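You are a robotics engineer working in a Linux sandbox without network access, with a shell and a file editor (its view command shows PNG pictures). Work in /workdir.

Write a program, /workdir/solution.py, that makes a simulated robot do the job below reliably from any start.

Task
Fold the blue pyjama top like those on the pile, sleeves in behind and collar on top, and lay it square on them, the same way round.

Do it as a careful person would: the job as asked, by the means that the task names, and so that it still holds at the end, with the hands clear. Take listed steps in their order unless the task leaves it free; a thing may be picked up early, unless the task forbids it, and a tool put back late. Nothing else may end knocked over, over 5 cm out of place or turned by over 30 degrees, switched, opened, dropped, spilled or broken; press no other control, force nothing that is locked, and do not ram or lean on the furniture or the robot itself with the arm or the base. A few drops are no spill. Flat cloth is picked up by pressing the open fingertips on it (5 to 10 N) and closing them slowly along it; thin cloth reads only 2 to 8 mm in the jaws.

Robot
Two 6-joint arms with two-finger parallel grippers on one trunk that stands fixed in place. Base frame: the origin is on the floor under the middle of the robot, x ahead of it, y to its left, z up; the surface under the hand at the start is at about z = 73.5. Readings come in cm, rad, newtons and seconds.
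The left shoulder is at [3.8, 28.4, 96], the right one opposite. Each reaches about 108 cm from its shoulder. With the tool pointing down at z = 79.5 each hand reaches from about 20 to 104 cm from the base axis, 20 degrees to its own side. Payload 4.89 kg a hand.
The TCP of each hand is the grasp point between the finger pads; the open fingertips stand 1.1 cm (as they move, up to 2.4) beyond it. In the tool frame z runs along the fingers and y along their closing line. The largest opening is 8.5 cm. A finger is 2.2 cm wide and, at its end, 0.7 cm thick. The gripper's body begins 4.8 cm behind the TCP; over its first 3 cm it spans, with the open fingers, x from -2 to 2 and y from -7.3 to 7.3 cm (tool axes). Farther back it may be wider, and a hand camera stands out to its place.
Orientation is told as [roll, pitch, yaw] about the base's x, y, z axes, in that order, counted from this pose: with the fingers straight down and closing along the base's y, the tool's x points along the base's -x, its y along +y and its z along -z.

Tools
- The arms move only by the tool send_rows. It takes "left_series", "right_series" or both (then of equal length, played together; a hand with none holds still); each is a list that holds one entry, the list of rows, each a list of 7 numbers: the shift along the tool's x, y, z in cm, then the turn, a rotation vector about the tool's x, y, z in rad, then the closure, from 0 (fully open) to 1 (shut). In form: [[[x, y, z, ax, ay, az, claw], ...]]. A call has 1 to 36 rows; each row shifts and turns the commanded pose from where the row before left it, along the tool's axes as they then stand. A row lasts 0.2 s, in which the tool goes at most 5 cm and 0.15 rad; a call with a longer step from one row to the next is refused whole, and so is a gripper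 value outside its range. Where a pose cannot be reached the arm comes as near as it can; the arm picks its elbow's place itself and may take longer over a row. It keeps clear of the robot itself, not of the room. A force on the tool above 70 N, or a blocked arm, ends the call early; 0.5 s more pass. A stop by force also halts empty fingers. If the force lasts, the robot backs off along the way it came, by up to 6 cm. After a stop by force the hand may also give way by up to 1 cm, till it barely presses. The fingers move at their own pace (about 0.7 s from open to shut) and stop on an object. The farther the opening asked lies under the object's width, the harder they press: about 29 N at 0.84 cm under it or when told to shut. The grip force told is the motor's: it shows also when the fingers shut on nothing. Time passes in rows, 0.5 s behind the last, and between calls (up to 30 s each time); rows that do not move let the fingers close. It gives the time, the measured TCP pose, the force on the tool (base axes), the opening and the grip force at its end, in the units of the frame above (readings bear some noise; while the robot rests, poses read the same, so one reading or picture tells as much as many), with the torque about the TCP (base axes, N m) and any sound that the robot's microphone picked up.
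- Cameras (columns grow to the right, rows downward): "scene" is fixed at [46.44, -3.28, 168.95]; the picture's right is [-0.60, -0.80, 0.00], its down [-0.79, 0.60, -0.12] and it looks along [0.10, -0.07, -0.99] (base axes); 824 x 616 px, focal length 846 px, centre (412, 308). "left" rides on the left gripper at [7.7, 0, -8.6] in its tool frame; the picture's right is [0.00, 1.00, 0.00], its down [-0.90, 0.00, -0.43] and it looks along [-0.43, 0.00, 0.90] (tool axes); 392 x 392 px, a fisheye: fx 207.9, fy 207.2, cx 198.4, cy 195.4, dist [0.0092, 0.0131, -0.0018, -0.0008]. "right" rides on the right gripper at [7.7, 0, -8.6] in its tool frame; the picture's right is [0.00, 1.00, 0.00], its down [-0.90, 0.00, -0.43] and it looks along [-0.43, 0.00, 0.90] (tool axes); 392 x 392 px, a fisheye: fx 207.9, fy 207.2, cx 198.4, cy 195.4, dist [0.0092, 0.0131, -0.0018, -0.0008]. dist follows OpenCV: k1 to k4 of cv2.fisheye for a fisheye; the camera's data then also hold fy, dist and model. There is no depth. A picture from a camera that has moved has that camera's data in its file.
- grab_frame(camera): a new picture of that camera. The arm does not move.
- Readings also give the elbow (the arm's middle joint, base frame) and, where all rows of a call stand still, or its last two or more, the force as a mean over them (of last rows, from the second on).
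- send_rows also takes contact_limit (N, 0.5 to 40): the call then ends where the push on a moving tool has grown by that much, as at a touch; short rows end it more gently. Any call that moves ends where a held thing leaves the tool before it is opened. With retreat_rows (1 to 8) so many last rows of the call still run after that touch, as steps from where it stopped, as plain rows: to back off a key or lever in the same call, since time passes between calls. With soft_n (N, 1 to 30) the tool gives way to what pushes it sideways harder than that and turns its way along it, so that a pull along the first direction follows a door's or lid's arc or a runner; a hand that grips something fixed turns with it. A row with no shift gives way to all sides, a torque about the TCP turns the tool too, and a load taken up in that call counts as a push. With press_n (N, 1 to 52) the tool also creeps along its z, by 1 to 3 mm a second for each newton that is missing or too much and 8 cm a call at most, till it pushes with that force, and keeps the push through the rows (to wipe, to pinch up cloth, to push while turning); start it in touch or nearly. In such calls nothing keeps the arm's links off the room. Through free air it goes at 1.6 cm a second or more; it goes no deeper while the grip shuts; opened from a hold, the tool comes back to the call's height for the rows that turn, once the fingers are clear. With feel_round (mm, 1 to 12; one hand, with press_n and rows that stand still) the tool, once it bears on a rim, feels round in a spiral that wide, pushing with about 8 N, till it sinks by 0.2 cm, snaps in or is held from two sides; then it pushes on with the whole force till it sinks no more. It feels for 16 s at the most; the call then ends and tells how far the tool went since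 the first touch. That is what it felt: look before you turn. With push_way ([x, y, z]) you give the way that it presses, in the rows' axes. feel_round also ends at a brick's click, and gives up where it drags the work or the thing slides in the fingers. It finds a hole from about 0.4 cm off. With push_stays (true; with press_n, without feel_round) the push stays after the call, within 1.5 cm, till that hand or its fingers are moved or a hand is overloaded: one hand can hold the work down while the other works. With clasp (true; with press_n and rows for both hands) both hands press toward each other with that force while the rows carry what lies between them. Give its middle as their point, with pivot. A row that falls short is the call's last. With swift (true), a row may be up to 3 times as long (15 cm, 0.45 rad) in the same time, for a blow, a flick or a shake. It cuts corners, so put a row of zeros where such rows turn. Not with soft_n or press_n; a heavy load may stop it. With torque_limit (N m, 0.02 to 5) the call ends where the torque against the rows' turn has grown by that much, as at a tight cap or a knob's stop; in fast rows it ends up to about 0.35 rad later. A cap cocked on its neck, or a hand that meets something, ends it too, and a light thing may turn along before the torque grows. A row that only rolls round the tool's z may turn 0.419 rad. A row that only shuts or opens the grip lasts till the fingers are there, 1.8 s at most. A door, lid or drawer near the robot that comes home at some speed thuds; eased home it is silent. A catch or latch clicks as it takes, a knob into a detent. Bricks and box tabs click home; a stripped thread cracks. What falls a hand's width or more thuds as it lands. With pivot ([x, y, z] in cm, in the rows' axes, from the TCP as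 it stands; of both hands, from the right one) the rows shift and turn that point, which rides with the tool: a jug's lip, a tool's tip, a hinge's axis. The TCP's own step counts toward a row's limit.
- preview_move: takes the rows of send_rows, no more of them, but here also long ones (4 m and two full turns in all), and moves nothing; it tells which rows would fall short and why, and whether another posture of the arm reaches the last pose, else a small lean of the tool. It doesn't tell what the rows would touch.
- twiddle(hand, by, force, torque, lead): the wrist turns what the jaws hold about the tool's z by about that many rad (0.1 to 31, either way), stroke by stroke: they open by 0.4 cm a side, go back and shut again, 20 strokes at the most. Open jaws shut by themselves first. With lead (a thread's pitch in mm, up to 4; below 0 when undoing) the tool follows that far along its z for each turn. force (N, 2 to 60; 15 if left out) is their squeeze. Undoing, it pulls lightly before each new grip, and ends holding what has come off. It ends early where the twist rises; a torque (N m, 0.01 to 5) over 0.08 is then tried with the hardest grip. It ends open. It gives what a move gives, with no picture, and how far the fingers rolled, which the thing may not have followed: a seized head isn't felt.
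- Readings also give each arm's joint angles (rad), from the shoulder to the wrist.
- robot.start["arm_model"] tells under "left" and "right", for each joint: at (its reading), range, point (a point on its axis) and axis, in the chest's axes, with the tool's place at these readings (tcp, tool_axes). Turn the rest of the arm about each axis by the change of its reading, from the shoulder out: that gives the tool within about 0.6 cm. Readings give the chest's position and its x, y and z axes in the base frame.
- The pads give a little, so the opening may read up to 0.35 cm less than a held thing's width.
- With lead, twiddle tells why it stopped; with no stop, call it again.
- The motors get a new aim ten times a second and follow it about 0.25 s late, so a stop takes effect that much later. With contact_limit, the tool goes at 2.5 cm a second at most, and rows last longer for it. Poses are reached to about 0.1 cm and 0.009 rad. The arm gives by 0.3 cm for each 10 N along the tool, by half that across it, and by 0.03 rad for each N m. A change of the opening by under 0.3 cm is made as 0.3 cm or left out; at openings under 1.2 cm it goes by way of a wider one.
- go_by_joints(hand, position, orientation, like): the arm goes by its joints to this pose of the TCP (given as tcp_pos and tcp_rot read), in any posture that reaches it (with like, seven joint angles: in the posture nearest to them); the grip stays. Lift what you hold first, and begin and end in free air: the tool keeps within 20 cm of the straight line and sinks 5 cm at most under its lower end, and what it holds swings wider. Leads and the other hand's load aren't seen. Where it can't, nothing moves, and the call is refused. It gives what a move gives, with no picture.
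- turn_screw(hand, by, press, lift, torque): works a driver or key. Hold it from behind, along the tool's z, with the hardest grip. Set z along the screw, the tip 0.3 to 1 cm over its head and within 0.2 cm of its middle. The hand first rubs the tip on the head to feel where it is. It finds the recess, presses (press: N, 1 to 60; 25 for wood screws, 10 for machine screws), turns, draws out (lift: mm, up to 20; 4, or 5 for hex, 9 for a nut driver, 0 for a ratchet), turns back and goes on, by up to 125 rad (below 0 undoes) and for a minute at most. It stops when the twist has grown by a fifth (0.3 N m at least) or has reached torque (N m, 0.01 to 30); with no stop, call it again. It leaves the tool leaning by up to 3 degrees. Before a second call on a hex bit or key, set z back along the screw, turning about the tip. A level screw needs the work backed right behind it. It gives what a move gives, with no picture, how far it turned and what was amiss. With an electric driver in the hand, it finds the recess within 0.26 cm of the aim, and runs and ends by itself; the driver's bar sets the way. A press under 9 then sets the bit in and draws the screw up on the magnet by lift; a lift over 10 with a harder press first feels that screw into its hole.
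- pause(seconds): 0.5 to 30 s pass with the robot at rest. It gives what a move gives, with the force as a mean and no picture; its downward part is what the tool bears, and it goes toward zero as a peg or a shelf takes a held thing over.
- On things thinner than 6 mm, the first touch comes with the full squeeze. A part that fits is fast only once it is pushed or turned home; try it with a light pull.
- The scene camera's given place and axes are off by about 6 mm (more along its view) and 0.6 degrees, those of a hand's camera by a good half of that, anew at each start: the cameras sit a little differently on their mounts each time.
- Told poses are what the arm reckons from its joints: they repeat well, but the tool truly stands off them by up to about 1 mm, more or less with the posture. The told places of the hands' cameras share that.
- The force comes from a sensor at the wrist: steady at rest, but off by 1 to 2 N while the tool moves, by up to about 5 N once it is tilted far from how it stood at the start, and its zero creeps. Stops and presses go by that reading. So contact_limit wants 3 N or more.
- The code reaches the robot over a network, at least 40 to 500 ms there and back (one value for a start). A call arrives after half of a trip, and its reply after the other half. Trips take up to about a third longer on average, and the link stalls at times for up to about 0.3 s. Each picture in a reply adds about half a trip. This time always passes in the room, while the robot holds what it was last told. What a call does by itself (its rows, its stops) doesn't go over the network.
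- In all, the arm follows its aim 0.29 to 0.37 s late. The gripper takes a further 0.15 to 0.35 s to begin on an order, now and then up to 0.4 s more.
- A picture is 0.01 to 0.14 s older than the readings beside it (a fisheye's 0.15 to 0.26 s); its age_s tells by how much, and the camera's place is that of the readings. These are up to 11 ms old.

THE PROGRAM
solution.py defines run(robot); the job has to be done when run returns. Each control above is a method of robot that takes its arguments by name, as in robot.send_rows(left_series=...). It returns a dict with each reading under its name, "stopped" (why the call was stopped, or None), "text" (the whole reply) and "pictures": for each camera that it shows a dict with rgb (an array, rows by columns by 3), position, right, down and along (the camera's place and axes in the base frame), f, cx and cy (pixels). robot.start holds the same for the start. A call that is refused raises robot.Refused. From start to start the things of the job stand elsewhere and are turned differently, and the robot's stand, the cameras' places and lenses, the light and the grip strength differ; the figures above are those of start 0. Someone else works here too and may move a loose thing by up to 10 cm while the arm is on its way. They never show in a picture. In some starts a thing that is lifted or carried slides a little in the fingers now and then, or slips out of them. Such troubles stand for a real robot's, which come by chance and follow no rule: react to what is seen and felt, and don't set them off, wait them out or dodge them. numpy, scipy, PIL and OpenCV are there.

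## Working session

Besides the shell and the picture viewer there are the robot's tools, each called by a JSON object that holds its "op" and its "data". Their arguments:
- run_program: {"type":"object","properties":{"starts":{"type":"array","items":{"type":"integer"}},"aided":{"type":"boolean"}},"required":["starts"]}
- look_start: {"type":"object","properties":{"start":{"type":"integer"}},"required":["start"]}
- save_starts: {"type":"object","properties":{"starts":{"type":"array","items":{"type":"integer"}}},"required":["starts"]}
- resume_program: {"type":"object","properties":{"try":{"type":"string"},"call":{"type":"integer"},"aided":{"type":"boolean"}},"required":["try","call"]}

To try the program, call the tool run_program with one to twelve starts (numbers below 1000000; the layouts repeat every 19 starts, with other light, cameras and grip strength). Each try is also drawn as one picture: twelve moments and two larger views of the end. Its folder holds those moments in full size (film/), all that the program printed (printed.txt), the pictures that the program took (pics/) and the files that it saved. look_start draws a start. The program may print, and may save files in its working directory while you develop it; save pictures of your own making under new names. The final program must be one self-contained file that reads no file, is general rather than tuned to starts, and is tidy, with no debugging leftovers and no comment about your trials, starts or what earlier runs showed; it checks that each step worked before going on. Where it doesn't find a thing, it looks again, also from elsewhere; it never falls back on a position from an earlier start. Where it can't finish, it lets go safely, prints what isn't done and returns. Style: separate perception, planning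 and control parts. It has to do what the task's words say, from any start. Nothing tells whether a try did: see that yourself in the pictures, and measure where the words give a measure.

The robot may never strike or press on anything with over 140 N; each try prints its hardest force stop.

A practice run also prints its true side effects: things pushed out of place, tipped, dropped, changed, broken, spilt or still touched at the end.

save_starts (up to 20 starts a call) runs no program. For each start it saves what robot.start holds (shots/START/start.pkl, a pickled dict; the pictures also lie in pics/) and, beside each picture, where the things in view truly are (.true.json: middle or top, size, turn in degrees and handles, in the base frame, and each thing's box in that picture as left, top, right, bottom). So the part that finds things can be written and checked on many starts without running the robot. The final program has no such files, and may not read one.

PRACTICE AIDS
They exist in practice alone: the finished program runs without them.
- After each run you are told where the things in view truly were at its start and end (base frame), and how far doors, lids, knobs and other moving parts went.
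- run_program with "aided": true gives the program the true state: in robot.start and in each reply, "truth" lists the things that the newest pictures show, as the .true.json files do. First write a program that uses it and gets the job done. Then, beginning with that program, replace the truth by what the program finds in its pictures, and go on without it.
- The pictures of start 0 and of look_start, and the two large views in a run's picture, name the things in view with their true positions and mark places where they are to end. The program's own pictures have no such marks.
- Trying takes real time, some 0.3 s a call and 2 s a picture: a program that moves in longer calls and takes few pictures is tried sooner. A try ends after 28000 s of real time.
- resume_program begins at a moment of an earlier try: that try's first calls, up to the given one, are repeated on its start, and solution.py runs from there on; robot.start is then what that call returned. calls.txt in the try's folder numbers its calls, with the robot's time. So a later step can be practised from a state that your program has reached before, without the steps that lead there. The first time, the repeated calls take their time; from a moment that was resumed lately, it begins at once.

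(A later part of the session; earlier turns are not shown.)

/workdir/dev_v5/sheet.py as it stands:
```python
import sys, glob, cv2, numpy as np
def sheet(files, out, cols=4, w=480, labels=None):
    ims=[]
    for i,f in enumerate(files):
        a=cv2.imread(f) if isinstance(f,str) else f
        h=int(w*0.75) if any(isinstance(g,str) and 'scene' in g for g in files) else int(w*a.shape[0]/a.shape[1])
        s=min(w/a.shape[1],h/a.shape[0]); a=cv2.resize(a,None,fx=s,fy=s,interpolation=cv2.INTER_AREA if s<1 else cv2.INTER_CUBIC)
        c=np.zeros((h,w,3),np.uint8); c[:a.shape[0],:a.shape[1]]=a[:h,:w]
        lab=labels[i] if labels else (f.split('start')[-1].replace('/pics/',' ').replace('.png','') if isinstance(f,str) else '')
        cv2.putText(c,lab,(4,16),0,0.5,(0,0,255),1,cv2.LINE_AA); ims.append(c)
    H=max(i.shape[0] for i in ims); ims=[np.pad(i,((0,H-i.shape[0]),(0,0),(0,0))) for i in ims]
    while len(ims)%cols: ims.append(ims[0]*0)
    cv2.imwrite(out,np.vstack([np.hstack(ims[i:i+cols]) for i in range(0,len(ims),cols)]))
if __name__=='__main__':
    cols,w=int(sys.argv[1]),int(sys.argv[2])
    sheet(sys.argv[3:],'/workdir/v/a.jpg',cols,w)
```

```bash
cd /workdir/dev; cat d_ctl.py; cat e_job.py
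```

```text
# --------------------------------------------------------------------------- control

class Arms:
    """Moves both hands along poses, and pinches, carries and lets go of cloth."""

    def __init__(self, robot, room):
        self.robot, self.room = robot, room
        self.reading = robot.start
        self.mount = {hand: None for hand in HANDS}
        self.aim = {hand: pose((0, 0), 0, gap=min(self.opening(hand), JAW)) for hand in HANDS}
        self.aim = {hand: self.measured(hand) for hand in HANDS}

    def measured(self, hand):
        axes = Rotation.from_euler("xyz", self.reading[hand + "_tcp_rot"]).as_matrix()
        lean = unit(axes[:2, 2]) * np.arccos(np.clip(axes[2, 2], -1, 1))
        upright = Rotation.from_rotvec([lean[1], -lean[0], 0]).as_matrix() @ axes
        yaw = self.aim[hand][3] + wrap(heading(upright[:2, 0]) - self.aim[hand][3])
        place = self.reading[hand + "_tcp_pos"]
        return pose(place, place[2], yaw, lean, self.aim[hand][6])

    def opening(self, hand):
        return float(self.reading[hand + "_finger_gap"])

    def force(self, hand):
        return np.array(self.reading.get(hand + "_mean force", self.reading[hand + "_force"]), float)

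    def holds(self, hands):
        return all(0.1 < self.opening(hand) < 2.5 for hand in hands)

    def picture(self, hand):
        self.last_frame = self.robot.grab_frame(camera=hand)  #DEV
        return Camera(self.last_frame["pictures"][hand], self.mount[hand])  #DEV
        return Camera(self.robot.grab_frame(camera=hand)["pictures"][hand], self.mount[hand])

    def _send(self, rows, **options):
        """Plays rows of poses in one call and tells whether the hands got to the last ones."""
        series = {}
        for hand, poses in rows.items():
            chain = np.vstack([self.aim[hand], poses])
            axes = tool_axes(chain)
            shifts = np.einsum("nij,ni->nj", axes[:-1], np.diff(chain[:, :3], axis=0))
            turns = Rotation.from_matrix(axes[:-1].transpose(0, 2, 1) @ axes[1:]).as_rotvec()
            closure = np.clip(1 - chain[1:, 6:] / JAW, 0, 1)
            series[hand + "_series"] = [np.hstack([shifts, turns, closure]).tolist()]
        self.reading = self.robot.send_rows(**series, **options)
        arrived = not self.reading["stopped"]
        for hand, poses in rows.items():
            self.aim[hand] = poses[-1].copy()
            actual = self.measured(hand)
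            there = distance(actual[:3], poses[-1][:3]) < 0.8 and distance(actual[3:6], poses[-1][3:6]) < 0.1
            arrived &= there
            if not there or self.reading["stopped"] or options or self.force(hand)[2] < 3:
                self.aim[hand] = actual
        LOG(self, rows, arrived, options)  #DEV
        return arrived

    def follow(self, paths, step=4.8, settle=0, **options):
        """Moves the given hands through their lists of poses; tells whether they got to the end."""
        rows = densify({hand: [self.aim[hand]] + list(path) for hand, path in paths.items()}, step)
        rows = {hand: np.vstack([r] + [r[-1]] * settle) for hand, r in rows.items()}
        count = len(next(iter(rows.values())))
        return all(self._send({hand: r[i:i + 36] for hand, r in rows.items()}, **options) for i in range(0, count, 36))

    def _route(self, goals):
        """Paths to the goals over everything on the table; where need be, one hand waits or goes aside."""
        lifted, above = ({h: self.room.eased(h, changed(p[h], z=max(p[h][2], TABLE_Z + 15))) for h in HANDS}
                         for p in (self.aim, goals))
        stages = {"n": lifted, "g": above, "p": PARKED}
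        best = None
        for route in ("", "gn", "ng", "pn pg", "np gp", "pp", "pn pp pg", "np pp gp", "pn pp gp", "np pp pg"):
            paths = {h: [lifted[h]] + [stages[stop[k]][h] for stop in route.split()] + [above[h]]
                     for k, h in enumerate(HANDS)}
            margin = self.room.margin(paths)
            if best is None or margin > best[0] + 0.3:
                best = margin, paths
            if margin > 0.5:
                break
        return {hand: best[1][hand] + [goals[hand]] for hand in HANDS}

    def travel(self, goals, settle=0):
        """Takes empty hands to their goals; a hand with none is parked."""
        goals = {**PARKED, **goals}
        if not (self.follow(self._route(goals), settle=settle) or self.follow(self._route(goals), settle=settle)):
            raise Missed("an arm did not get to its place")

    def park(self):
        self.follow(self._route(PARKED))

    def hover(self, plan):
        """Brings the open fingers over their grips."""
        self.travel({hand: self._raised(hand, self._opened(*part), 7.0) for hand, part in plan.items()}, settle=1)

    @staticmethod
    def _opened(grip, poses):
        return changed(poses[0], xy=poses[0][:2] - grip.closing * grip.sweep, gap=grip.opening)

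    def _raised(self, hand, start, by):
        return self.room.eased(hand, changed(start, z=start[2] + by))

    def pinch(self, plan):
        """Presses the open fingertips on the cloth and closes them along it; an empty hand tries farther in."""
        starts = {hand: self._opened(*part) for hand, part in plan.items()}
        empty = list(plan)
        for _ in range(3):
            self.follow({hand: [changed(starts[hand], z=min(starts[hand][2] + 5.5, self.aim[hand][2])), starts[hand]]
                         for hand in empty}, contact_limit=10.0)
            if any(self.aim[hand][2] > starts[hand][2] + 3.0 for hand in empty):
                self.let_go()
                raise OutOfReach("something is in the fingers' way")
            for _ in range(3):
                self._send({hand: np.array([self.aim[hand]] * 3) for hand in empty}, press_n=7.0)
                if min(self.force(hand)[2] for hand in empty) > 4.0:
                    break
            rows = {}
            for hand in empty:
                grip, start = plan[hand][0], self.aim[hand]
                shut = changed(start, xy=start[:2] + grip.closing * grip.sweep, gap=0.0)
                rows[hand] = np.array([(start + shut) / 2 if grip.sweep else start, shut])
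            self._send(rows, press_n=7.0)
            empty = [hand for hand in empty if not self.holds([hand])]
            if not empty:
                return
            self.follow({hand: [changed(self.aim[hand], z=self.aim[hand][2] + 2)] for hand in empty})
            for hand in empty:
                starts[hand][:2] += 0.7 * plan[hand][0].closing
            self.follow({hand: [changed(starts[hand], z=starts[hand][2] + 2)] for hand in empty}, settle=2)
        self.let_go()
        raise Missed("the fingers did not take up the cloth")

    def carry(self, paths, step=4.0):
        """Takes the cloth along the paths, from their second poses on; tells whether all hands still hold it.

        If one hand loses the cloth early, the other takes it back; if late, the other goes on.
        """
        lead = max(paths)
        ahead = list(range(1, len(paths[lead])))
        for _ in range(4):
            if self.follow({hand: [changed(path[i], gap=0.0) for i in ahead] for hand, path in paths.items()}, step):
                break
            if not any(self.holds([hand]) for hand in paths):
                break
            nearest = min(ahead, key=lambda i: distance(paths[lead][i][:3], self.aim[lead][:3]))
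            if not self.holds(paths) and 0 < nearest < 0.4 * len(paths[lead]):
                ahead = list(range(nearest - 1, -1, -1))
            else:
                ahead = ahead[ahead.index(nearest) + 1:] or ahead[-1:]
        return self.holds(paths)

    def stretch(self):
        """Moves the hands apart till the cloth between them is taut; returns how far apart they then are."""
        apart = unit((self.aim["left"] - self.aim["right"])[:2])
        ways = {"left": apart / 2, "right": -apart / 2}
        for _ in range(14):
            width = distance(self.aim["left"][:2], self.aim["right"][:2])
            pull = (self.force("right") - self.force("left"))[:2] @ apart / 2
            if pull > 2.2 or width > 46.0 or not self.holds(HANDS):
                break
            step = 3.6 if pull < 0.9 and width < 34.0 else 2.6 if pull < 1.0 else 1.3
            self.follow({hand: [self.room.eased(hand, changed(p, xy=p[:2] + step * ways[hand]))]
                         for hand, p in self.aim.items()})
        return distance(self.aim["left"][:2], self.aim["right"][:2])

    def release(self, paths, opening=1.8):
        """Opens the fingers a little and draws them off the cloth, on along the way that they came."""
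        opened, clear = {}, {}
        for hand, path in paths.items():
            now, onward = self.aim[hand], unit(path[-1][:2] - path[-2][:2])
            opened[hand] = changed(now, xy=now[:2] + onward * opening / 3, gap=opening)
            clear[hand] = changed(opened[hand], xy=opened[hand][:2] + onward)
            clear[hand][:3] -= 3.5 * tool_axes(now)[:, 2]
            if not self.room.fits(hand, clear[hand]):
                opened[hand], clear[hand] = changed(now, gap=opening), changed(now, z=now[2] + 3.5, gap=opening)
        self.follow({hand: [p] for hand, p in opened.items()}, settle=1)
        self.follow({hand: [p] for hand, p in clear.items()}, step=2.0)

    def let_go(self):
        """Lowers whatever a hand still holds, opens the fingers and lifts them clear."""
        for hand in HANDS:
            if self.holds([hand]) and self.aim[hand][6] == 0 and self.aim[hand][2] > TOUCH_Z + 8:
                self.follow({hand: [self.room.eased(hand, changed(self.aim[hand], z=TOUCH_Z + 8))]})
        self.follow({hand: [changed(p, gap=max(p[6], 3.0))] for hand, p in self.aim.items()}, settle=2)
        self.follow({hand: [self._raised(hand, p, excess(TOUCH_Z + 8 - p[2]))] for hand, p in self.aim.items()})


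# --------------------------------------------------------------------------- the job

class Eyes:
    """Takes the hands' cameras to where they see the table, the pile and the top."""

    STANDS = (((50, 5), (50, -58)), ((62, 20), (52, -85)), ((62, -8), (36, -92)))

    def __init__(self, arms, room):
        self.arms, self.room = arms, room
        self.where = None

    def look(self, spot, height, z, yaw=0.0, slant=0.0, hand="right"):
        self.arms.travel({hand: self.room.viewpoint(hand, spot, height, yaw, slant)}, settle=2)
        return TopView(self.arms.picture(hand), z)

    def survey(self):
        """Finds the table with the things on it, the pile and the loose top."""
        cameras, places = [], []
        for stands in self.STANDS:
            self.arms.travel({hand: self.room.eased(hand, pose(xy, TABLE_Z + 48, gap=JAW))
                              for hand, xy in zip(HANDS, stands)}, settle=2)
            cameras += [self.arms.picture(hand) for hand in HANDS]
            try:
                self.room.furnish(Table(cameras))
            except Missed:
                continue
            for camera in cameras[-2:]:
                for shape in TopView(camera, TABLE_Z + 3).shapes(self.room.table.top(3.0)):
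                    if shape.whole and all(distance(shape.centre, other.centre) > 12 for other in places):
                        places.append(shape)
            if len(places) >= 2 and any(self._measure_pile(shape.centre)
                                        for shape in sorted(places, key=squareness, reverse=True)):
                break
        else:
            raise Trouble("the pile and the loose top were not both found")
        self.where = max(places, key=lambda shape: (distance(shape.centre, self.room.pile.centre) > 15, shape.area)).centre
        for polygon in self.room.table.things:
            spot = min(rim(polygon), key=lambda point: distance(point, self.where))
            hand = min(HANDS, key=lambda h: distance(self.room.arms[h].base[:2], spot))
            cameras.append(self.look(spot, 36, TABLE_Z, hand=hand).camera)
        self.room.furnish(Table(cameras))

    def _folded_top(self, spot, z, height=31, yaw=0.0, slant=0.0):
        view = self.look(spot, height, z, yaw, slant)
        shapes = [shape for shape in view.shapes() if looks_folded(shape) and distance(shape.centre, spot) < 15]
        return (view.camera, shapes[0]) if shapes else None

    def _measure_pile(self, spot):
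        """Looks at the pile from several sides, which also tells its height and how the camera sits."""
        z = TABLE_Z + 3.4
        for _ in range(2):
            first = self._folded_top(spot, z)
            if first is None:
                return False
            spot, moon = first[1].centre, first[1].mark_places()[0]
            views = [self._folded_top(spot, z, 33, slant=slant) for slant in (0.5, -0.5)]
            views += [self._folded_top(spot - 6.0 * direction(yaw), z, yaw=yaw) for yaw in (-1.9, 1.3)]
            views = [view for view in views if view and distance(view[1].mark_places()[0], moon) < 2.0]
            if len(views) >= 3:
                self.arms.mount["right"], z = triangulate(*zip(first, *views), z)
                print("MOUNT", len(views), self.arms.mount["right"] * [1, 1, 1, 57, 57, 57, 100], "%.2f" % z); pickle.dump([v[0].data for v in [first] + views], open("calib.pkl", "wb"))  #DEV
                break
        return self.check_pile(spot, z + 0.8)

    def check_pile(self, spot, top):
        """Measures where the pile lies now; tells whether it was found."""
        seen = self._folded_top(spot, top - 0.8)
        if seen:
            self.room.pile = Pile(seen[1], top)
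            P = self.room.pile; print("PILE", P.centre, "%.1f" % np.degrees(heading(P.frame.up)), "%.1f x %.1f top %.1f" % (P.length, P.width, top), [(x["centre"], x.get("yaw")) for x in truth(self.arms.last_frame, "folded pyjama top")])  #DEV
        return seen is not None

    def pile_top(self):
        """The outline of the pile together with what lies on it."""
        pile = self.room.pile
        view = self.look(pile.centre, 34, pile.top + 0.3)
        shapes = [shape for shape in view.shapes() if pile.block.beside(shape.points).min() < 0]
        if not shapes:
            raise Trouble("the pile is not to be seen")
        SEEN(self, view, shapes[0])  #DEV
        return shapes[0]

    def top(self, height=40, z=TABLE_Z + 0.3):
        """The outline of the loose top, looked for where it was last and then all over the table."""
        table, spot = self.room.table, self.where
        elsewhere = [np.array([table.near + 25, y]) for y in (-15, -50, 10, -80)]
        for attempt in range(7):
            view = self.look(spot, height + 2 * min(attempt, 3), z)
            shapes = [shape for shape in view.shapes(table.top(8.0) & ~self.room.pile.hidden(view)) if shape.area > 180]
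            if shapes:
                shape = min(shapes, key=lambda s: distance(s.centre, spot))
                if shape.whole and distance(shape.centre, spot) < 12:
                    self.where = shape.centre
                    SEEN(self, view, shape)  #DEV
                    return shape
                spot = shape.centre
            elif elsewhere:
                spot = elsewhere.pop(0)
        raise Hidden("the loose top is not to be seen")


class Job:
    """Spreads the top face down, folds its sides in and its shoulders over, and draws it onto the pile."""

    def __init__(self, robot):
        self.room = Room(robot.start)
        self.arms = Arms(robot, self.room)
        self.eyes = Eyes(self.arms, self.room)
        self.site, self.landing, self.last_held, self.towed = None, None, [], False

    def take(self, shape, alternatives):
        """Pinches the cloth for the first list of strokes that the arms can do, and returns the hands' paths."""
        plan = next(filter(None, map(self.room.assign, alternatives)), None)
        if plan is None:
            raise OutOfReach("the arms cannot reach the cloth where they would have to")
        MARK(self.eyes, plan)  #DEV
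        self.arms.hover(plan)
        hand = max(plan)
        if has_moved(shape, TopView(self.arms.picture(hand), shape.z, jaws_open=False), plan[hand][0].spot):
            raise Missed("the top has been moved")
        self.arms.pinch(plan)
        return {hand: poses for hand, (_, poses) in plan.items()}

    def move(self, shape, alternatives, opening=1.8):
        """Takes the cloth, carries it and lets go. A miss shows in the next look, so it is only reported."""
        try:
            paths = self.take(shape, alternatives)
        except Missed as reason:
            print("Trying again: %s." % reason)
            return False
        held = self.arms.carry(paths)
        self.arms.release(paths, opening)
        return held

    def fetch(self, shape):
        """Brings the top to the landing with one hand."""
        corners = sorted(loose_corners(shape), key=lambda corner: -corner[3])
        self.move(shape, ([fetch(loose_grip(shape, corner), self.landing)] for corner in corners))
        self.eyes.where = self.landing.at(20.0)

    def clear_pile(self):
        """Lifts the top off the pile by the corner that stands out most, and brings it to the landing."""
        pile, shape = self.room.pile, self.eyes.pile_top()
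        corner = shape.outline[np.argmax(np.linalg.norm(shape.outline - pile.centre, axis=1))]
        inward = unit(pile.centre - corner)
        height = (pile.top - TABLE_Z + 0.3) * (pile.block.beside(corner + 5.5 * inward) < 0.5)
        self.move(shape, [[fetch(Grip(corner + 3.0 * inward, inward, opening=4.5, height=height), self.landing)]])
        self.eyes.check_pile(pile.centre, pile.top)
        self.eyes.where = self.landing.at(20.0)

    def find_top(self):
        try:
            return self.eyes.top()
        except Hidden:
            if not self.towed:
                raise
        self.clear_pile()
        return self.eyes.top()

    def stretch_out(self, shape):
        """Hangs the heap up by its two outermost corners, draws it taut and lays it down away from the robot."""
        pairs = outermost_pairs(shape, self.last_held)[:3]
        paths = self.take(shape, (heap_stretch(shape, pair, self.landing, shift) for pair in pairs for shift in (0, 5, -5)))
        self.arms.carry({hand: path[:4] for hand, path in paths.items()}, step=4.8)
        between = paths["left"][4][:2] - paths["right"][4][:2]
        wider = unit(between) * (self.arms.stretch() - np.linalg.norm(between)) / 2
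        paths = {hand: [self.room.eased(hand, changed(p, xy=p[:2] + side * wider)) for p in paths[hand][3:]]
                 for hand, side in zip(HANDS, (1, -1))}
        self.arms.carry(paths)
        self.arms.release(paths)
        self.last_held, self.eyes.where = [path[-1][:2] for path in paths.values()], self.landing.at(20.0)

    def lay_by_hem(self, top, hem):
        """Lifts the top by its hem and lays it down with its face below."""
        frames = stages(self.room, self.site, -hem[0].up if top.face_up() else hem[0].up)
        self.move(top.shape, (hem_lift(hem, top.face_up(), frame) for frame in frames))
        self.eyes.where = self.landing.at(21.0)

    def draw_aside(self, top, side):
        """Draws the flat top to the left into the site, or to the right toward the landing; tells whether it could."""
        frames = [self.site] if side > 0 else landings(self.room, self.site)
        stations = side_stations(self.room.table, top.shape, top.frame, side)
        try:
            self.move(top.shape, (side_draw(top, side, stations, frame) for frame in frames))
        except OutOfReach:
            return False
        self.eyes.where = frames[0].at(21.0)
        return True

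    def lies_flat(self, top):
        """Whether it lies smooth and face down, in or near the site."""
        hanging = excess(self.room.table.near + 1.0 - top.frame.origin[0]) * 3
        along, across = self.site.of(top.frame.origin)
        print("FLAT", top.frame.origin, "%.2f" % heading(top.frame.up), "L %.1f w %.1f flat %.3f marks %d" % (top.length, top.width, top.flatness(), len(top.shape.marks)), top.shape.sleeve_tip(top.frame, 1), top.shape.sleeve_tip(top.frame, -1))  #DEV
        return (not top.shape.marks and top.flatness() > 0.85 and top.length > TOP_LENGTH - 1.8 - hanging
                and top.frame.up @ self.site.up > 0.97 and abs(along) < 5.0 and -18.0 < across < 5.0)

    def spread(self):
        """Lays the top flat and face down in the site, with its sleeves out, and returns its measures."""
        expected, hem_lifts, returns = None, 0, 0
        for _ in range(18):
            shape = self.find_top()
            hem = find_hem(shape, expected)
            top = hem and Garment(shape, hem[0].up, 22.0)
            try:
                if top and self.lies_flat(top):
                    side = 1 if self.site.of(top.frame.origin)[1] < -4.5 else -1
                    returns += side < 0
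                    if side < 0 and (top.sleeves_out() or returns > 2) or not self.draw_aside(top, side):
                        return top
                elif top and hem_lifts < 3:
                    hem_lifts += 1
                    self.lay_by_hem(top, hem)
                else:
                    hem_lifts = 0
                    self.stretch_out(shape)
                expected = self.site.up
            except OutOfReach:
                self.fetch(shape)
            except Missed as reason:
                print("Trying again: %s." % reason)
        raise Trouble("the top could not be spread flat")

    def fold_side(self, frame, shape, side):
        """Turns one side with its sleeve in, and returns the top's frame and outline after that."""
        width = self.room.pile.width
        for _ in range(4):
            stations = [station for station in side_stations(self.room.table, shape, frame, side)
                        if side * frame.of(shape.edge(frame.at(station), side * frame.across))[1] > width / 2 + 3.0]
            if not stations:
                return frame, shape
            self.move(shape, [side_fold(shape, frame, side, width, stations)])
            before, shape = shape, self.eyes.top()
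            frame = followed(frame, before, shape, -side)
            print("SIDE", side, extents(frame.of(shape.points), np.arange(3, 40, 4), 0)[:, (side + 1) // 2])  #DEV
        raise Spoilt("a side does not stay folded in")

    def fold_over(self, frame, shape):
        """Brings the shoulders over the hem, and returns the packet."""
        for _ in range(3):
            strip = Garment(shape, frame.up, 34.0)
            print("STRIP", strip.frame.origin, "%.2f L %.1f w %.1f" % (heading(strip.frame.up), strip.length, strip.width))  #DEV
            self.move(shape, [collar_fold(self.room, strip, self.room.pile.length - 0.1)])
            self.eyes.where = strip.frame.at(12.0)
            shape = self.eyes.top(30, TABLE_Z + 1.5)
            if np.ptp(frame.of(shape.points)[:, 0]) < 0.85 * TOP_LENGTH:
                packet = Packet(shape, -frame.up)
                print("PACKET", packet.frame.origin, "%.2f L %.1f w %.1f" % (heading(packet.frame.up), packet.length, packet.width), "marks", packet.marks.mean(0), packet.faults(self.room.pile))  #DEV
                return packet
            shape = self.eyes.top()
        raise Spoilt("the shoulders do not stay folded over")

    def fold(self):
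        top = self.spread()
        frame, shape = top.frame, top.shape
        for side in (-1, 1):
            frame, shape = self.fold_side(frame, shape, side)
        return self.fold_over(frame, shape)

    def goal(self, packet):
        return Frame(self.room.pile.frame.at(-packet.length / 2), self.room.pile.frame.up)

    def stack(self, packet):
        """Draws the packet onto the pile. Where the fingers miss or lose it, it is looked for and taken anew."""
        for _ in range(3):
            self.eyes.check_pile(self.room.pile.centre, self.room.pile.top)
            self.towed = True
            if self.move(packet.shape, Tow(self.room, packet, self.goal(packet)).climbs(), 2.4):
                return packet
            shape = self.eyes.top(30, TABLE_Z + 1.5)
            frame = packet.found_in(shape, shape.centre)
            packet = frame and Packet(shape, frame.up)
            if not packet or packet.faults(self.room.pile):
                break
        raise Spoilt("the folded top did not get onto the pile")

    def set_square(self, packet):
        """Checks how the packet lies on the pile, and pulls it into place if it is off."""
        pile, goal = self.room.pile, self.goal(packet)
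        for pulls_left in (2, 1, 0):
            shape = self.eyes.pile_top()
            frame = packet.found_in(shape, goal.at(*packet.marks[0]))
            STACKED(self, packet, frame, goal, shape)  #DEV
            if frame is None:
                raise Spoilt("the top does not lie smooth on the pile")
            off = max(pile.overhang(shape), packet.miss(frame, goal) - 0.7)
            pulls = nudges(packet, frame, goal, pile) if off > NUDGE_FROM and pulls_left else []
            if not pulls:
                break
            self.move(shape, pulls, 2.4)
        if off > 2.8:
            raise Spoilt("the top does not lie square on the pile")

    def attempt(self, last):
        """Folds the top and stacks it. A poor fold is undone, except in the last attempt."""
        packet = self.fold()
        faults = packet.faults(self.room.pile)
        if faults and not last:
            raise Spoilt(faults[0])
        self.set_square(self.stack(packet))
        if faults:
            raise Trouble("the top is not folded neatly: " + faults[0])

    def run(self):
        self.eyes.survey()
        self.site = choose_site(self.room)
        self.landing = landings(self.room, self.site)[0]
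        T = self.room.table; print("SITE", self.site.origin, heading(self.site.up), "table", np.array([T.near, T.far, T.left]), [(t.min(0), t.max(0)) for t in T.things])  #DEV
        for _ in range(ATTEMPTS - 1):
            try:
                return self.attempt(last=False)
            except Spoilt as reason:
                print("Starting over: %s." % reason)
        return self.attempt(last=True)


def run(robot):
    job = Job(robot)
    try:
        job.run()
    except (Trouble, robot.Refused) as reason:
        print("Not done: %s." % reason)
        job.arms.let_go()
    job.arms.park()
```

```bash
cd /workdir/dev; cat devhead.py tail.py mk.sh; cat w2.py tr.py u3.py w7.py
```

```text
import os, builtins, time, pickle
_LOG = open("log.txt", "a")
_T0 = time.time()
def print(*a, **k):
    k.pop("flush", None)
    builtins.print(*a, **k, file=_LOG, flush=True)
START = int(os.getcwd().split("start")[-1].split("_")[0]) if "start" in os.getcwd() else -1
np.set_printoptions(precision=2, suppress=True, linewidth=200)
def LOG(arms, rows, arrived, options):
    L = arms.reading
    print("  mv t=%.1f w=%.0f n=%d" % (L["time"], time.time() - _T0, len(next(iter(rows.values())))), options or "",
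          *[f"| {h[0]} {arms.measured(h)[:6]} g{L[h+'_finger_gap']} F{L[h+'_force']}" for h in rows],
          "" if arrived or options else "SHORT " + str([l for l in L["text"].split("\n") if "short" in l or "stopped" in l]))
def SAVE(tag, view, centre, marks=(), half=32):
    c = np.round(to_cells(centre)).astype(int); n = int(half / CELL)
    im = np.pad(view.image, ((n, n), (n, n), (0, 0)))[c[0]:c[0] + 2 * n, c[1]:c[1] + 2 * n]
    im = np.clip(cv2.resize(np.ascontiguousarray(im[::-1, ::-1, ::-1]), None, fx=2, fy=2, interpolation=cv2.INTER_CUBIC), 0, 255).astype(np.uint8)
    for m in marks:
        m = np.atleast_2d(m)
        q = np.round((2 * n - 1 - (to_cells(m) - c + n))[:, ::-1] * 2).astype(np.int32)
        if len(q) == 1: cv2.circle(im, tuple(map(int, q[0])), 4, (0, 0, 255), 1)
        else: cv2.polylines(im, [q], len(q) > 2, (0, 255, 0), 1)
    cv2.imwrite(f"o_{tag}.png", im)
    pickle.dump(view.camera.data, open(f"cam_{tag}.pkl", "wb"))
def truth(r, name="blue pyjama top"):
    return [x for x in (r.get("truth") or []) if x["name"] == name]
_N = [0]
def TRUE(frame):
    return [(x["own_corners"], x["neck"], x["top_z"]) for x in truth(frame)]
def SEEN(eyes, view, shape):
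    _N[0] += 1; eyes.dev = (str(_N[0]), view, shape.centre)
    print("VIEW", _N[0], "area %.0f" % shape.area, shape.centre, TRUE(eyes.arms.last_frame))
    SAVE(*eyes.dev)
def MARK(eyes, plan):
    SAVE(*eyes.dev, [g.spot + np.outer([-0.5, 0.5], g.closing) * g.opening for g, _ in plan.values()] + [p[-1][:2] for _, p in plan.values()])
def STACKED(job, packet, frame, goal, shape):
    P = job.room.pile; loc = P.frame.of(shape.points)
    SAVE(*job.eyes.dev, [P.plan] + ([frame.rectangle(packet.length, packet.width)] if frame else []))
    import shutil; shutil.copy("o_%s.png" % job.eyes.dev[0], "o_end.png")
    print("STACK union", loc.min(0), loc.max(0), frame and ("miss %.1f" % packet.miss(frame, goal), goal.of(frame.at(packet.length / 2)) - (packet.length / 2, 0), "turn %.1f" % np.degrees(wrap(heading(frame.up) - heading(goal.up)))), "over %.1f" % P.overhang(shape))
    items = truth(job.arms.last_frame, "folded pyjama top"); me = truth(job.arms.last_frame)
    if items and me:
        it = max(items, key=lambda x: x["centre"][2]); F = Frame(it["centre"], direction(np.radians(it["yaw"] + 90)))
        if F.up @ P.frame.up < 0: F = Frame(F.origin, -F.up)
        me = me[0]
        print("TRUE pile", [(P.frame.of(np.array(x["centre"])), x["yaw"]) for x in items], "corners", *F.of(np.array(me["corners"])), "neck", F.of(np.array(me["neck"])), me["neck"][2], "own", *F.of(np.array(me["own_corners"])), "top", me["top_z"])
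def SPLIT(job, paths):
    kind, job.split, A = job.split, None, job.arms
    if kind == "collar":
        for up in (2.0, 5.0):
            A.follow({h: [changed(p[0], xy=A.aim[h][:2], z=p[0][2] + up, gap=0.0)] for h, p in paths.items()})
        return paths
    p = paths["right"]; done = 0
    for back in (5, 3):
        k = len(p) - back; A.carry({"right": p[done:k + 1]}); done = k
        cam = A.picture("right"); pickle.dump(cam.data, open(f"cam_tow{back}.pkl", "wb")); cv2.imwrite(f"k_tow{back}.png", cam.rgb[..., ::-1])
        P = job.room.pile
        for me in truth(A.last_frame): print("MID", P.frame.of(A.aim["right"]), "neck", P.frame.of(np.array(me["neck"])), me["neck"][2], "corners", *P.frame.of(np.array(me["corners"])))
    return {"right": p[done:]}

NUDGE_FROM = 2.3
ATTEMPTS = 2
#!/bin/bash
cd /workdir/dev; cat "$@" > /workdir/solution.py; python3 -m py_compile /workdir/solution.py && echo built
# w2.py RUN "starts" [last]: placements, turned into the pile's frame, with the true top item drawn
import sys,cv2,numpy as np,os,pickle,re
from sheet import sheet
os.makedirs('/tmp/sm_start70',exist_ok=True); os.chdir('/tmp/sm_start70')
G={}; exec(open('/workdir/solution.py').read(),G); globals().update({k:G[k] for k in 'Frame Camera direction'.split()})
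num=lambda l:[float(x) for x in re.findall(r'-?\d+\.?\d*(?:e-?\d+)?',l)]
run=sys.argv[1]; ims,labs=[],[]
for s in sys.argv[2].split():
    d=f'/workdir/runs/{run}_start{s}/'; v=0; got=[]
    for l in open(d+'log.txt'):
        if l.startswith('VIEW'): v=int(l.split()[1])
        if l.startswith('MOUNT'): m=np.array(num(l)[1:8])/[1,1,1,57,57,57,100]
        if l.startswith('PILE'): p=num(l)
        if l.startswith('STACK'): got.append(v)
    if not got: continue
    v=got[-1 if len(sys.argv)>3 else 0]
    F=Frame(p[6:8],direction(np.radians(p[9]+90))) if len(p)>9 and p[8]>76 else Frame(p[:2],direction(np.radians(p[2])))
    cam=Camera(pickle.load(open(d+f'cam_{v}.pkl','rb')),m); k=15; n=16
    a,b=np.meshgrid(np.arange(n*k,-n*k,-1)/k,np.arange(n*k,-n*k,-1)/k,indexing='ij')
    uv=cam.project(np.dstack([F.at(a,b),np.full(a.shape,78.7)])).astype(np.float32)
    im=cv2.remap(cam.rgb,uv[...,0],uv[...,1],cv2.INTER_CUBIC)[...,::-1].astype(float)
    im=np.clip((im/np.median(im[200:280,100:380,0]))**1.1*175,0,255).astype(np.uint8).copy()
    for g,c in ((0,(0,255,0)),(2.5,(0,0,255))):
        for sa in (-1,1):
            for sb in (-1,1):
                q=np.array([n-sb*(9.45+g),n-sa*(11.45+g)])*k
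                for e in ((sb*30,0),(0,sa*30)): cv2.line(im,tuple(q.astype(int)),tuple((q+e).astype(int)),c,1)
    ims.append(im); labs.append(f'{s}/{v}')
sheet(ims,'/workdir/v/a.jpg',4,470,labs)
# tr.py RUN : true placement table
import os,re,sys,glob,numpy as np
np.set_printoptions(precision=1,suppress=True,linewidth=220,floatmode='fixed')
num=lambda l:[float(x) for x in re.findall(r'-?\d+\.?\d*(?:e-?\d+)?',l)]
for run in sys.argv[1:]:
  for d in sorted(glob.glob(f'/workdir/runs/{run}_start*'),key=lambda d:int(d.split('start')[-1])):
    L=open(d+'/log.txt').read().split('\n')
    T=[l for l in L if l.startswith('TRUE')]
    if not T: print(d[-12:],'-'); continue
    K=0 if os.environ.get('FIRST') else -1; t=T[K]
    c=np.array(num(t.split('corners')[1].split('neck')[0])).reshape(4,2); neck=num(t.split('neck')[1].split('own')[0]); top=num(t.split('top')[-1])[0]
    e=c-np.roll(c,1,0); a=np.degrees(np.arctan2(e[:,1],e[:,0])); k=np.argmin(np.abs(a)); ln=np.linalg.norm(e,axis=1)
    half=np.array([11.45,9.45]); ce=np.linalg.norm(c-np.sign(c)*half,axis=1)
    st=[num(l) for l in L if l.startswith('STACK')]; st=st[K]
    pk=[l for l in L if l.startswith('PACKET')][-1]; tow=[l for l in L if l.startswith('TOW')]
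    print(d.split('/')[-1][:3],d.split('start')[-1].rjust(3),'turn %5.1f log %5.1f'%(a[k],st[7] if len(st)>7 else 99),'size %.1f x %.1f'%(ln[k],ln[k-1]),'pk %.1f x %.1f'%tuple(num(pk)[3:5]),'mid',c.mean(0),'edges',c.min(0)+half,c.max(0)-half,'corner %.1f'%ce.max(),'neck',np.array(neck[:2]),'top %.1f'%top,'pile',np.array(num(t.split('corners')[0])[:2]),'n',len(T))
# u3.py RUN "starts" : strip / packet / first placement
import cv2,numpy as np,sys,re
from sheet import sheet
run=sys.argv[1]; ims,labs=[],[]
for s in sys.argv[2].split():
    v=0; got={}
    for l in open(f'/workdir/runs/{run}_start{s}/log.txt'):
        if l.startswith('VIEW'): v=int(l.split()[1])
        for k in ('STRIP','PACKET'):
            if l.startswith(k): got[k]=v
        if l.startswith('STACK'): got.setdefault('STACK',v)
    for k,c in (('STRIP',85),('PACKET',160),('STACK',160)):
        a=cv2.imread(f'/workdir/runs/{run}_start{s}/o_{got[k]}.png')[c:-c,c:-c] if k in got else np.zeros((99,99,3),np.uint8)
        a=np.clip((a/np.percentile(a,90).clip(1))**0.85*250,0,255).astype(np.uint8)
        ims.append(a); labs.append(f'{s}/{got.get(k)}')
sheet(ims,'/workdir/v/a.jpg',int(sys.argv[3]) if len(sys.argv)>3 else 9,int(sys.argv[4]) if len(sys.argv)>4 else 215,labs)
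import sys,re,glob,numpy as np
np.set_printoptions(precision=1,suppress=True,linewidth=220,floatmode='fixed')
num=lambda l:[float(x) for x in re.findall(r'-?\d+\.?\d*(?:e-?\d+)?',l)]
for run in sys.argv[1:]:
  for d in sorted(glob.glob(f'/workdir/runs/{run}_start*'),key=lambda d:int(d.split('start')[-1])):
    L=open(d+'/log.txt').read().split('\n'); g=lambda k:[num(l) for l in L if l.startswith(k)]
    if not g('STRIP'): continue
    s=g('SITE')[0]; near=s[3]; F=np.array([f[:5] for f in g('FLAT')[1:]]); st=g('STRIP')[-1]; sd=g('SIDE')[-2:]
    print(d.split('/')[-1][:3],d.split('start')[-1].rjust(3),'site %.0f %.0f %.1f'%(s[0]-near,s[1],s[2]),'flat x-site',F[:,0]-s[0],'tip',(F[:,0]+F[:,3]-s[0])[-1].round(1),'strip hem-near %.1f L %.1f'%(st[0]-near,st[3]),'R',np.array(sd[0][1:])[[0,2,4,7,9]],'L',np.array(sd[1][1:])[[0,2,4,7,9]])
```

```bash
cd /workdir/dev; cp -r /workdir/dev /workdir/dev_v6; python3 w7.py 022; FIRST=1 python3 tr.py 022; python3 tr.py 022; python3 w2.py 022 "$(ls -d ../runs/022_start* | sed 's/.*start//' | sort -n | tr '\n' ' ')" last
```

```text
022  52 site 4 -18 0.1 flat x-site [ 1.2 -1.1 -0.1 -0.6] tip 41.7 strip hem-near 3.2 L 42.8 R [-9.3 -9.7 -9.5 -9.5 -9.1] L [8.8 9.2 9.1 8.7 8.7]
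022  76 site 0 -8 0.0 flat x-site [ 0.1 -1.6 -0.6 -0.7] tip 42.2 strip hem-near -0.8 L 43.1 R [-10.1  -9.9  -9.3  -9.2  -9.0] L [8.9 9.1 8.8 8.4 8.2]
022  78 site 4 -20 0.1 flat x-site [ 1.6 -1.2  1.1 -0.2  1.0 -0.4] tip 42.5 strip hem-near 3.3 L 43.2 R [-9.0 -9.0 -9.3 -9.4 -9.4] L [8.8 9.1 9.1 9.0 8.7]
022  79 site 3 -26 0.1 flat x-site [ 0.2 -1.0  0.3 -0.0] tip 43.1 strip hem-near 3.0 L 43.1 R [-9.7 -9.9 -9.8 -9.6 -9.5] L [8.8 9.6 9.4 8.8 8.4]
022  81 site 1 -20 0.0 flat x-site [ 0.6 -1.0 -0.6 -0.7 -0.6 -0.3] tip 42.1 strip hem-near 0.4 L 42.8 R [-8.9 -9.4 -9.3 -9.2 -8.8] L [8.2 8.3 8.5 8.7 8.9]
022  82 site 3 -16 0.0 flat x-site [ 0.0 -1.4] tip 41.3 strip hem-near 0.9 L 43.2 R [ -9.5 -10.2  -9.9  -9.5  -9.0] L [8.8 9.3 9.3 9.0 8.9]
022  83 site 0 -16 0.0 flat x-site [ 0.0 -0.4] tip 41.4 strip hem-near -0.5 L 41.5 R [-9.4 -9.3 -9.5 -9.6 -9.4] L [8.9 9.3 9.4 8.8 8.4]
022  84 site 0 -18 0.0 flat x-site [0.1 0.2] tip 40.2 strip hem-near 0.1 L 40.3 R [-10.1 -10.1  -9.8  -9.6  -6.3] L [8.4 8.7 8.6 8.6 6.6]
022  87 site 1 -20 0.0 flat x-site [-0.8 -1.0  0.2 -0.2  0.0 -0.4] tip 42.5 strip hem-near 0.1 L 43.6 R [-9.2 -9.6 -9.4 -8.9 -8.9] L [8.4 9.0 9.5 9.3 9.5]
022  89 site 4 -20 0.1 flat x-site [ 1.1 -1.2  1.0 -0.6  0.8 -0.4] tip 42.5 strip hem-near 3.4 L 43.0 R [-9.5 -9.7 -9.5 -9.1 -9.0] L [8.7 9.0 9.0 8.6 8.2]
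022  91 site -1 -14 0.0 flat x-site [0.4 0.2] tip 41.0 strip hem-near -0.9 L 41.2 R [-10.0 -10.1  -9.5  -9.2  -8.2] L [8.3 8.9 8.8 9.0 8.2]
022  94 site -1 -22 0.0 flat x-site [0.4 0.4] tip 40.7 strip hem-near -1.2 L 40.7 R [-9.6 -9.9 -9.6 -9.4 -6.3] L [9.6 9.5 9.4 9.1 8.4]
022  52 turn  -0.2 log  -2.0 size 20.1 x 18.3 pk 22.5 x 18.5 mid [-0.2  0.4] edges [1.1 0.3] [-0.6  1.1] corner 3.6 neck [10.8 -0.3] top 81.4 pile [-0.4 -0.1] n 1
022  76 turn  -1.6 log  -2.4 size 21.9 x 18.1 pk 22.9 x 19.0 mid [ 0.3 -0.1] edges [0.7 0.2] [-0.3 -0.1] corner 1.6 neck [11.1 -0.6] top 80.9 pile [-0.1 -0.2] n 1
022  78 turn  -2.7 log  -1.9 size 19.6 x 18.1 pk 23.3 x 18.3 mid [-0.1 -0.5] edges [ 0.9 -0.9] [-1.3 -0.4] corner 1.9 neck [10.8 -1.3] top 81.4 pile [ 0.1 -0.2] n 1
022  79 turn  -2.2 log  -4.4 size 20.4 x 18.2 pk 22.4 x 19.4 mid [0.4 0.1] edges [ 1.8 -0.2] [-0.6 -0.0] corner 2.0 neck [11.2 -0.3] top 81.3 pile [-0.8 -0.6] n 1
022  81 turn  -8.0 log  -7.9 size 19.7 x 16.9 pk 22.2 x 18.3 mid [ 0.5 -0.5] edges [ 2.1 -1.9] [-1.2  0.2] corner 3.2 neck [11.5 -2.2] top 81.5 pile [-0.9 -0.2] n 2
022  82 turn  -0.3 log  -5.8 size 20.6 x 19.8 pk 23.3 x 20.1 mid [ 0.1 -0.7] edges [ 1.1 -0.9] [-1.2  0.1] corner 1.8 neck [11.0 -0.1] top 81.0 pile [-0.0  0.1] n 2
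022  83 turn   2.6 log   2.0 size 21.4 x 19.1 pk 23.7 x 19.2 mid [-0.9  0.1] edges [-0.6 -0.5] [-0.9  0.6] corner 2.6 neck [10.6  1.2] top 81.2 pile [ 0.0 -0.1] n 1
022  84 turn   0.6 log  -1.5 size 21.7 x 18.7 pk 22.7 x 19.6 mid [-0.5  0.0] edges [ 0.6 -0.0] [-0.6  0.1] corner 2.4 neck [10.7  0.3] top 81.1 pile [-0.1  0.1] n 1
022  87 turn   2.0 log  -1.1 size 20.7 x 17.5 pk 23.2 x 18.6 mid [-0.2  0.1] edges [0.5 0.0] [-0.8  0.8] corner 2.2 neck [10.9  0.9] top 81.3 pile [-0.1 -0.0] n 1
022  89 turn  -2.4 log  -3.3 size 20.6 x 17.2 pk 22.6 x 19.2 mid [-0.1 -0.8] edges [ 1.1 -0.9] [-1.2 -0.6] corner 2.0 neck [11.1 -1.2] top 80.9 pile [-0.0 -0.1] n 1
022  91 turn   0.5 log  -0.2 size 21.9 x 18.2 pk 23.0 x 19.0 mid [-0.5 -0.6] edges [-0.2 -0.4] [-0.4 -0.7] corner 2.3 neck [10.5  0.1] top 80.9 pile [-0.0  0.1] n 1
022  94 turn  -0.9 log  -3.9 size 22.0 x 20.0 pk 23.8 x 20.0 mid [-0.5  0.1] edges [-0.4 -0.4] [-1.3  1.1] corner 1.5 neck [10.8 -0.4] top 81.0 pile [ 0.1 -0.2] n 1
022  52 turn  -0.2 log  -2.0 size 20.1 x 18.3 pk 22.5 x 18.5 mid [-0.2  0.4] edges [1.1 0.3] [-0.6  1.1] corner 3.6 neck [10.8 -0.3] top 81.4 pile [-0.4 -0.1] n 1
022  76 turn  -1.6 log  -2.4 size 21.9 x 18.1 pk 22.9 x 19.0 mid [ 0.3 -0.1] edges [0.7 0.2] [-0.3 -0.1] corner 1.6 neck [11.1 -0.6] top 80.9 pile [-0.1 -0.2] n 1
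022  78 turn  -2.7 log  -1.9 size 19.6 x 18.1 pk 23.3 x 18.3 mid [-0.1 -0.5] edges [ 0.9 -0.9] [-1.3 -0.4] corner 1.9 neck [10.8 -1.3] top 81.4 pile [ 0.1 -0.2] n 1
022  79 turn  -2.2 log  -4.4 size 20.4 x 18.2 pk 22.4 x 19.4 mid [0.4 0.1] edges [ 1.8 -0.2] [-0.6 -0.0] corner 2.0 neck [11.2 -0.3] top 81.3 pile [-0.8 -0.6] n 1
022  81 turn  -2.5 log  -2.1 size 19.5 x 16.8 pk 22.2 x 18.3 mid [-0.3  0.4] edges [1.7 0.2] [-1.7  1.4] corner 3.3 neck [10.2 -0.3] top 81.6 pile [-0.9 -0.2] n 2
022  82 turn   4.2 log  -3.0 size 20.4 x 18.7 pk 23.3 x 20.1 mid [-0.7  0.0] edges [ 0.8 -0.4] [-1.7  0.1] corner 2.9 neck [9.7 1.3] top 81.0 pile [-0.0  0.1] n 2
022  83 turn   2.6 log   2.0 size 21.4 x 19.1 pk 23.7 x 19.2 mid [-0.9  0.1] edges [-0.6 -0.5] [-0.9  0.6] corner 2.6 neck [10.6  1.2] top 81.2 pile [ 0.0 -0.1] n 1
022  84 turn   0.6 log  -1.5 size 21.7 x 18.7 pk 22.7 x 19.6 mid [-0.5  0.0] edges [ 0.6 -0.0] [-0.6  0.1] corner 2.4 neck [10.7  0.3] top 81.1 pile [-0.1  0.1] n 1
022  87 turn   2.0 log  -1.1 size 20.7 x 17.5 pk 23.2 x 18.6 mid [-0.2  0.1] edges [0.5 0.0] [-0.8  0.8] corner 2.2 neck [10.9  0.9] top 81.3 pile [-0.1 -0.0] n 1
022  89 turn  -2.4 log  -3.3 size 20.6 x 17.2 pk 22.6 x 19.2 mid [-0.1 -0.8] edges [ 1.1 -0.9] [-1.2 -0.6] corner 2.0 neck [11.1 -1.2] top 80.9 pile [-0.0 -0.1] n 1
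022  91 turn   0.5 log  -0.2 size 21.9 x 18.2 pk 23.0 x 19.0 mid [-0.5 -0.6] edges [-0.2 -0.4] [-0.4 -0.7] corner 2.3 neck [10.5  0.1] top 80.9 pile [-0.0  0.1] n 1
022  94 turn  -0.9 log  -3.9 size 22.0 x 20.0 pk 23.8 x 20.0 mid [-0.5  0.1] edges [-0.4 -0.4] [-1.3  1.1] corner 1.5 neck [10.8 -0.4] top 81.0 pile [ 0.1 -0.2] n 1
```

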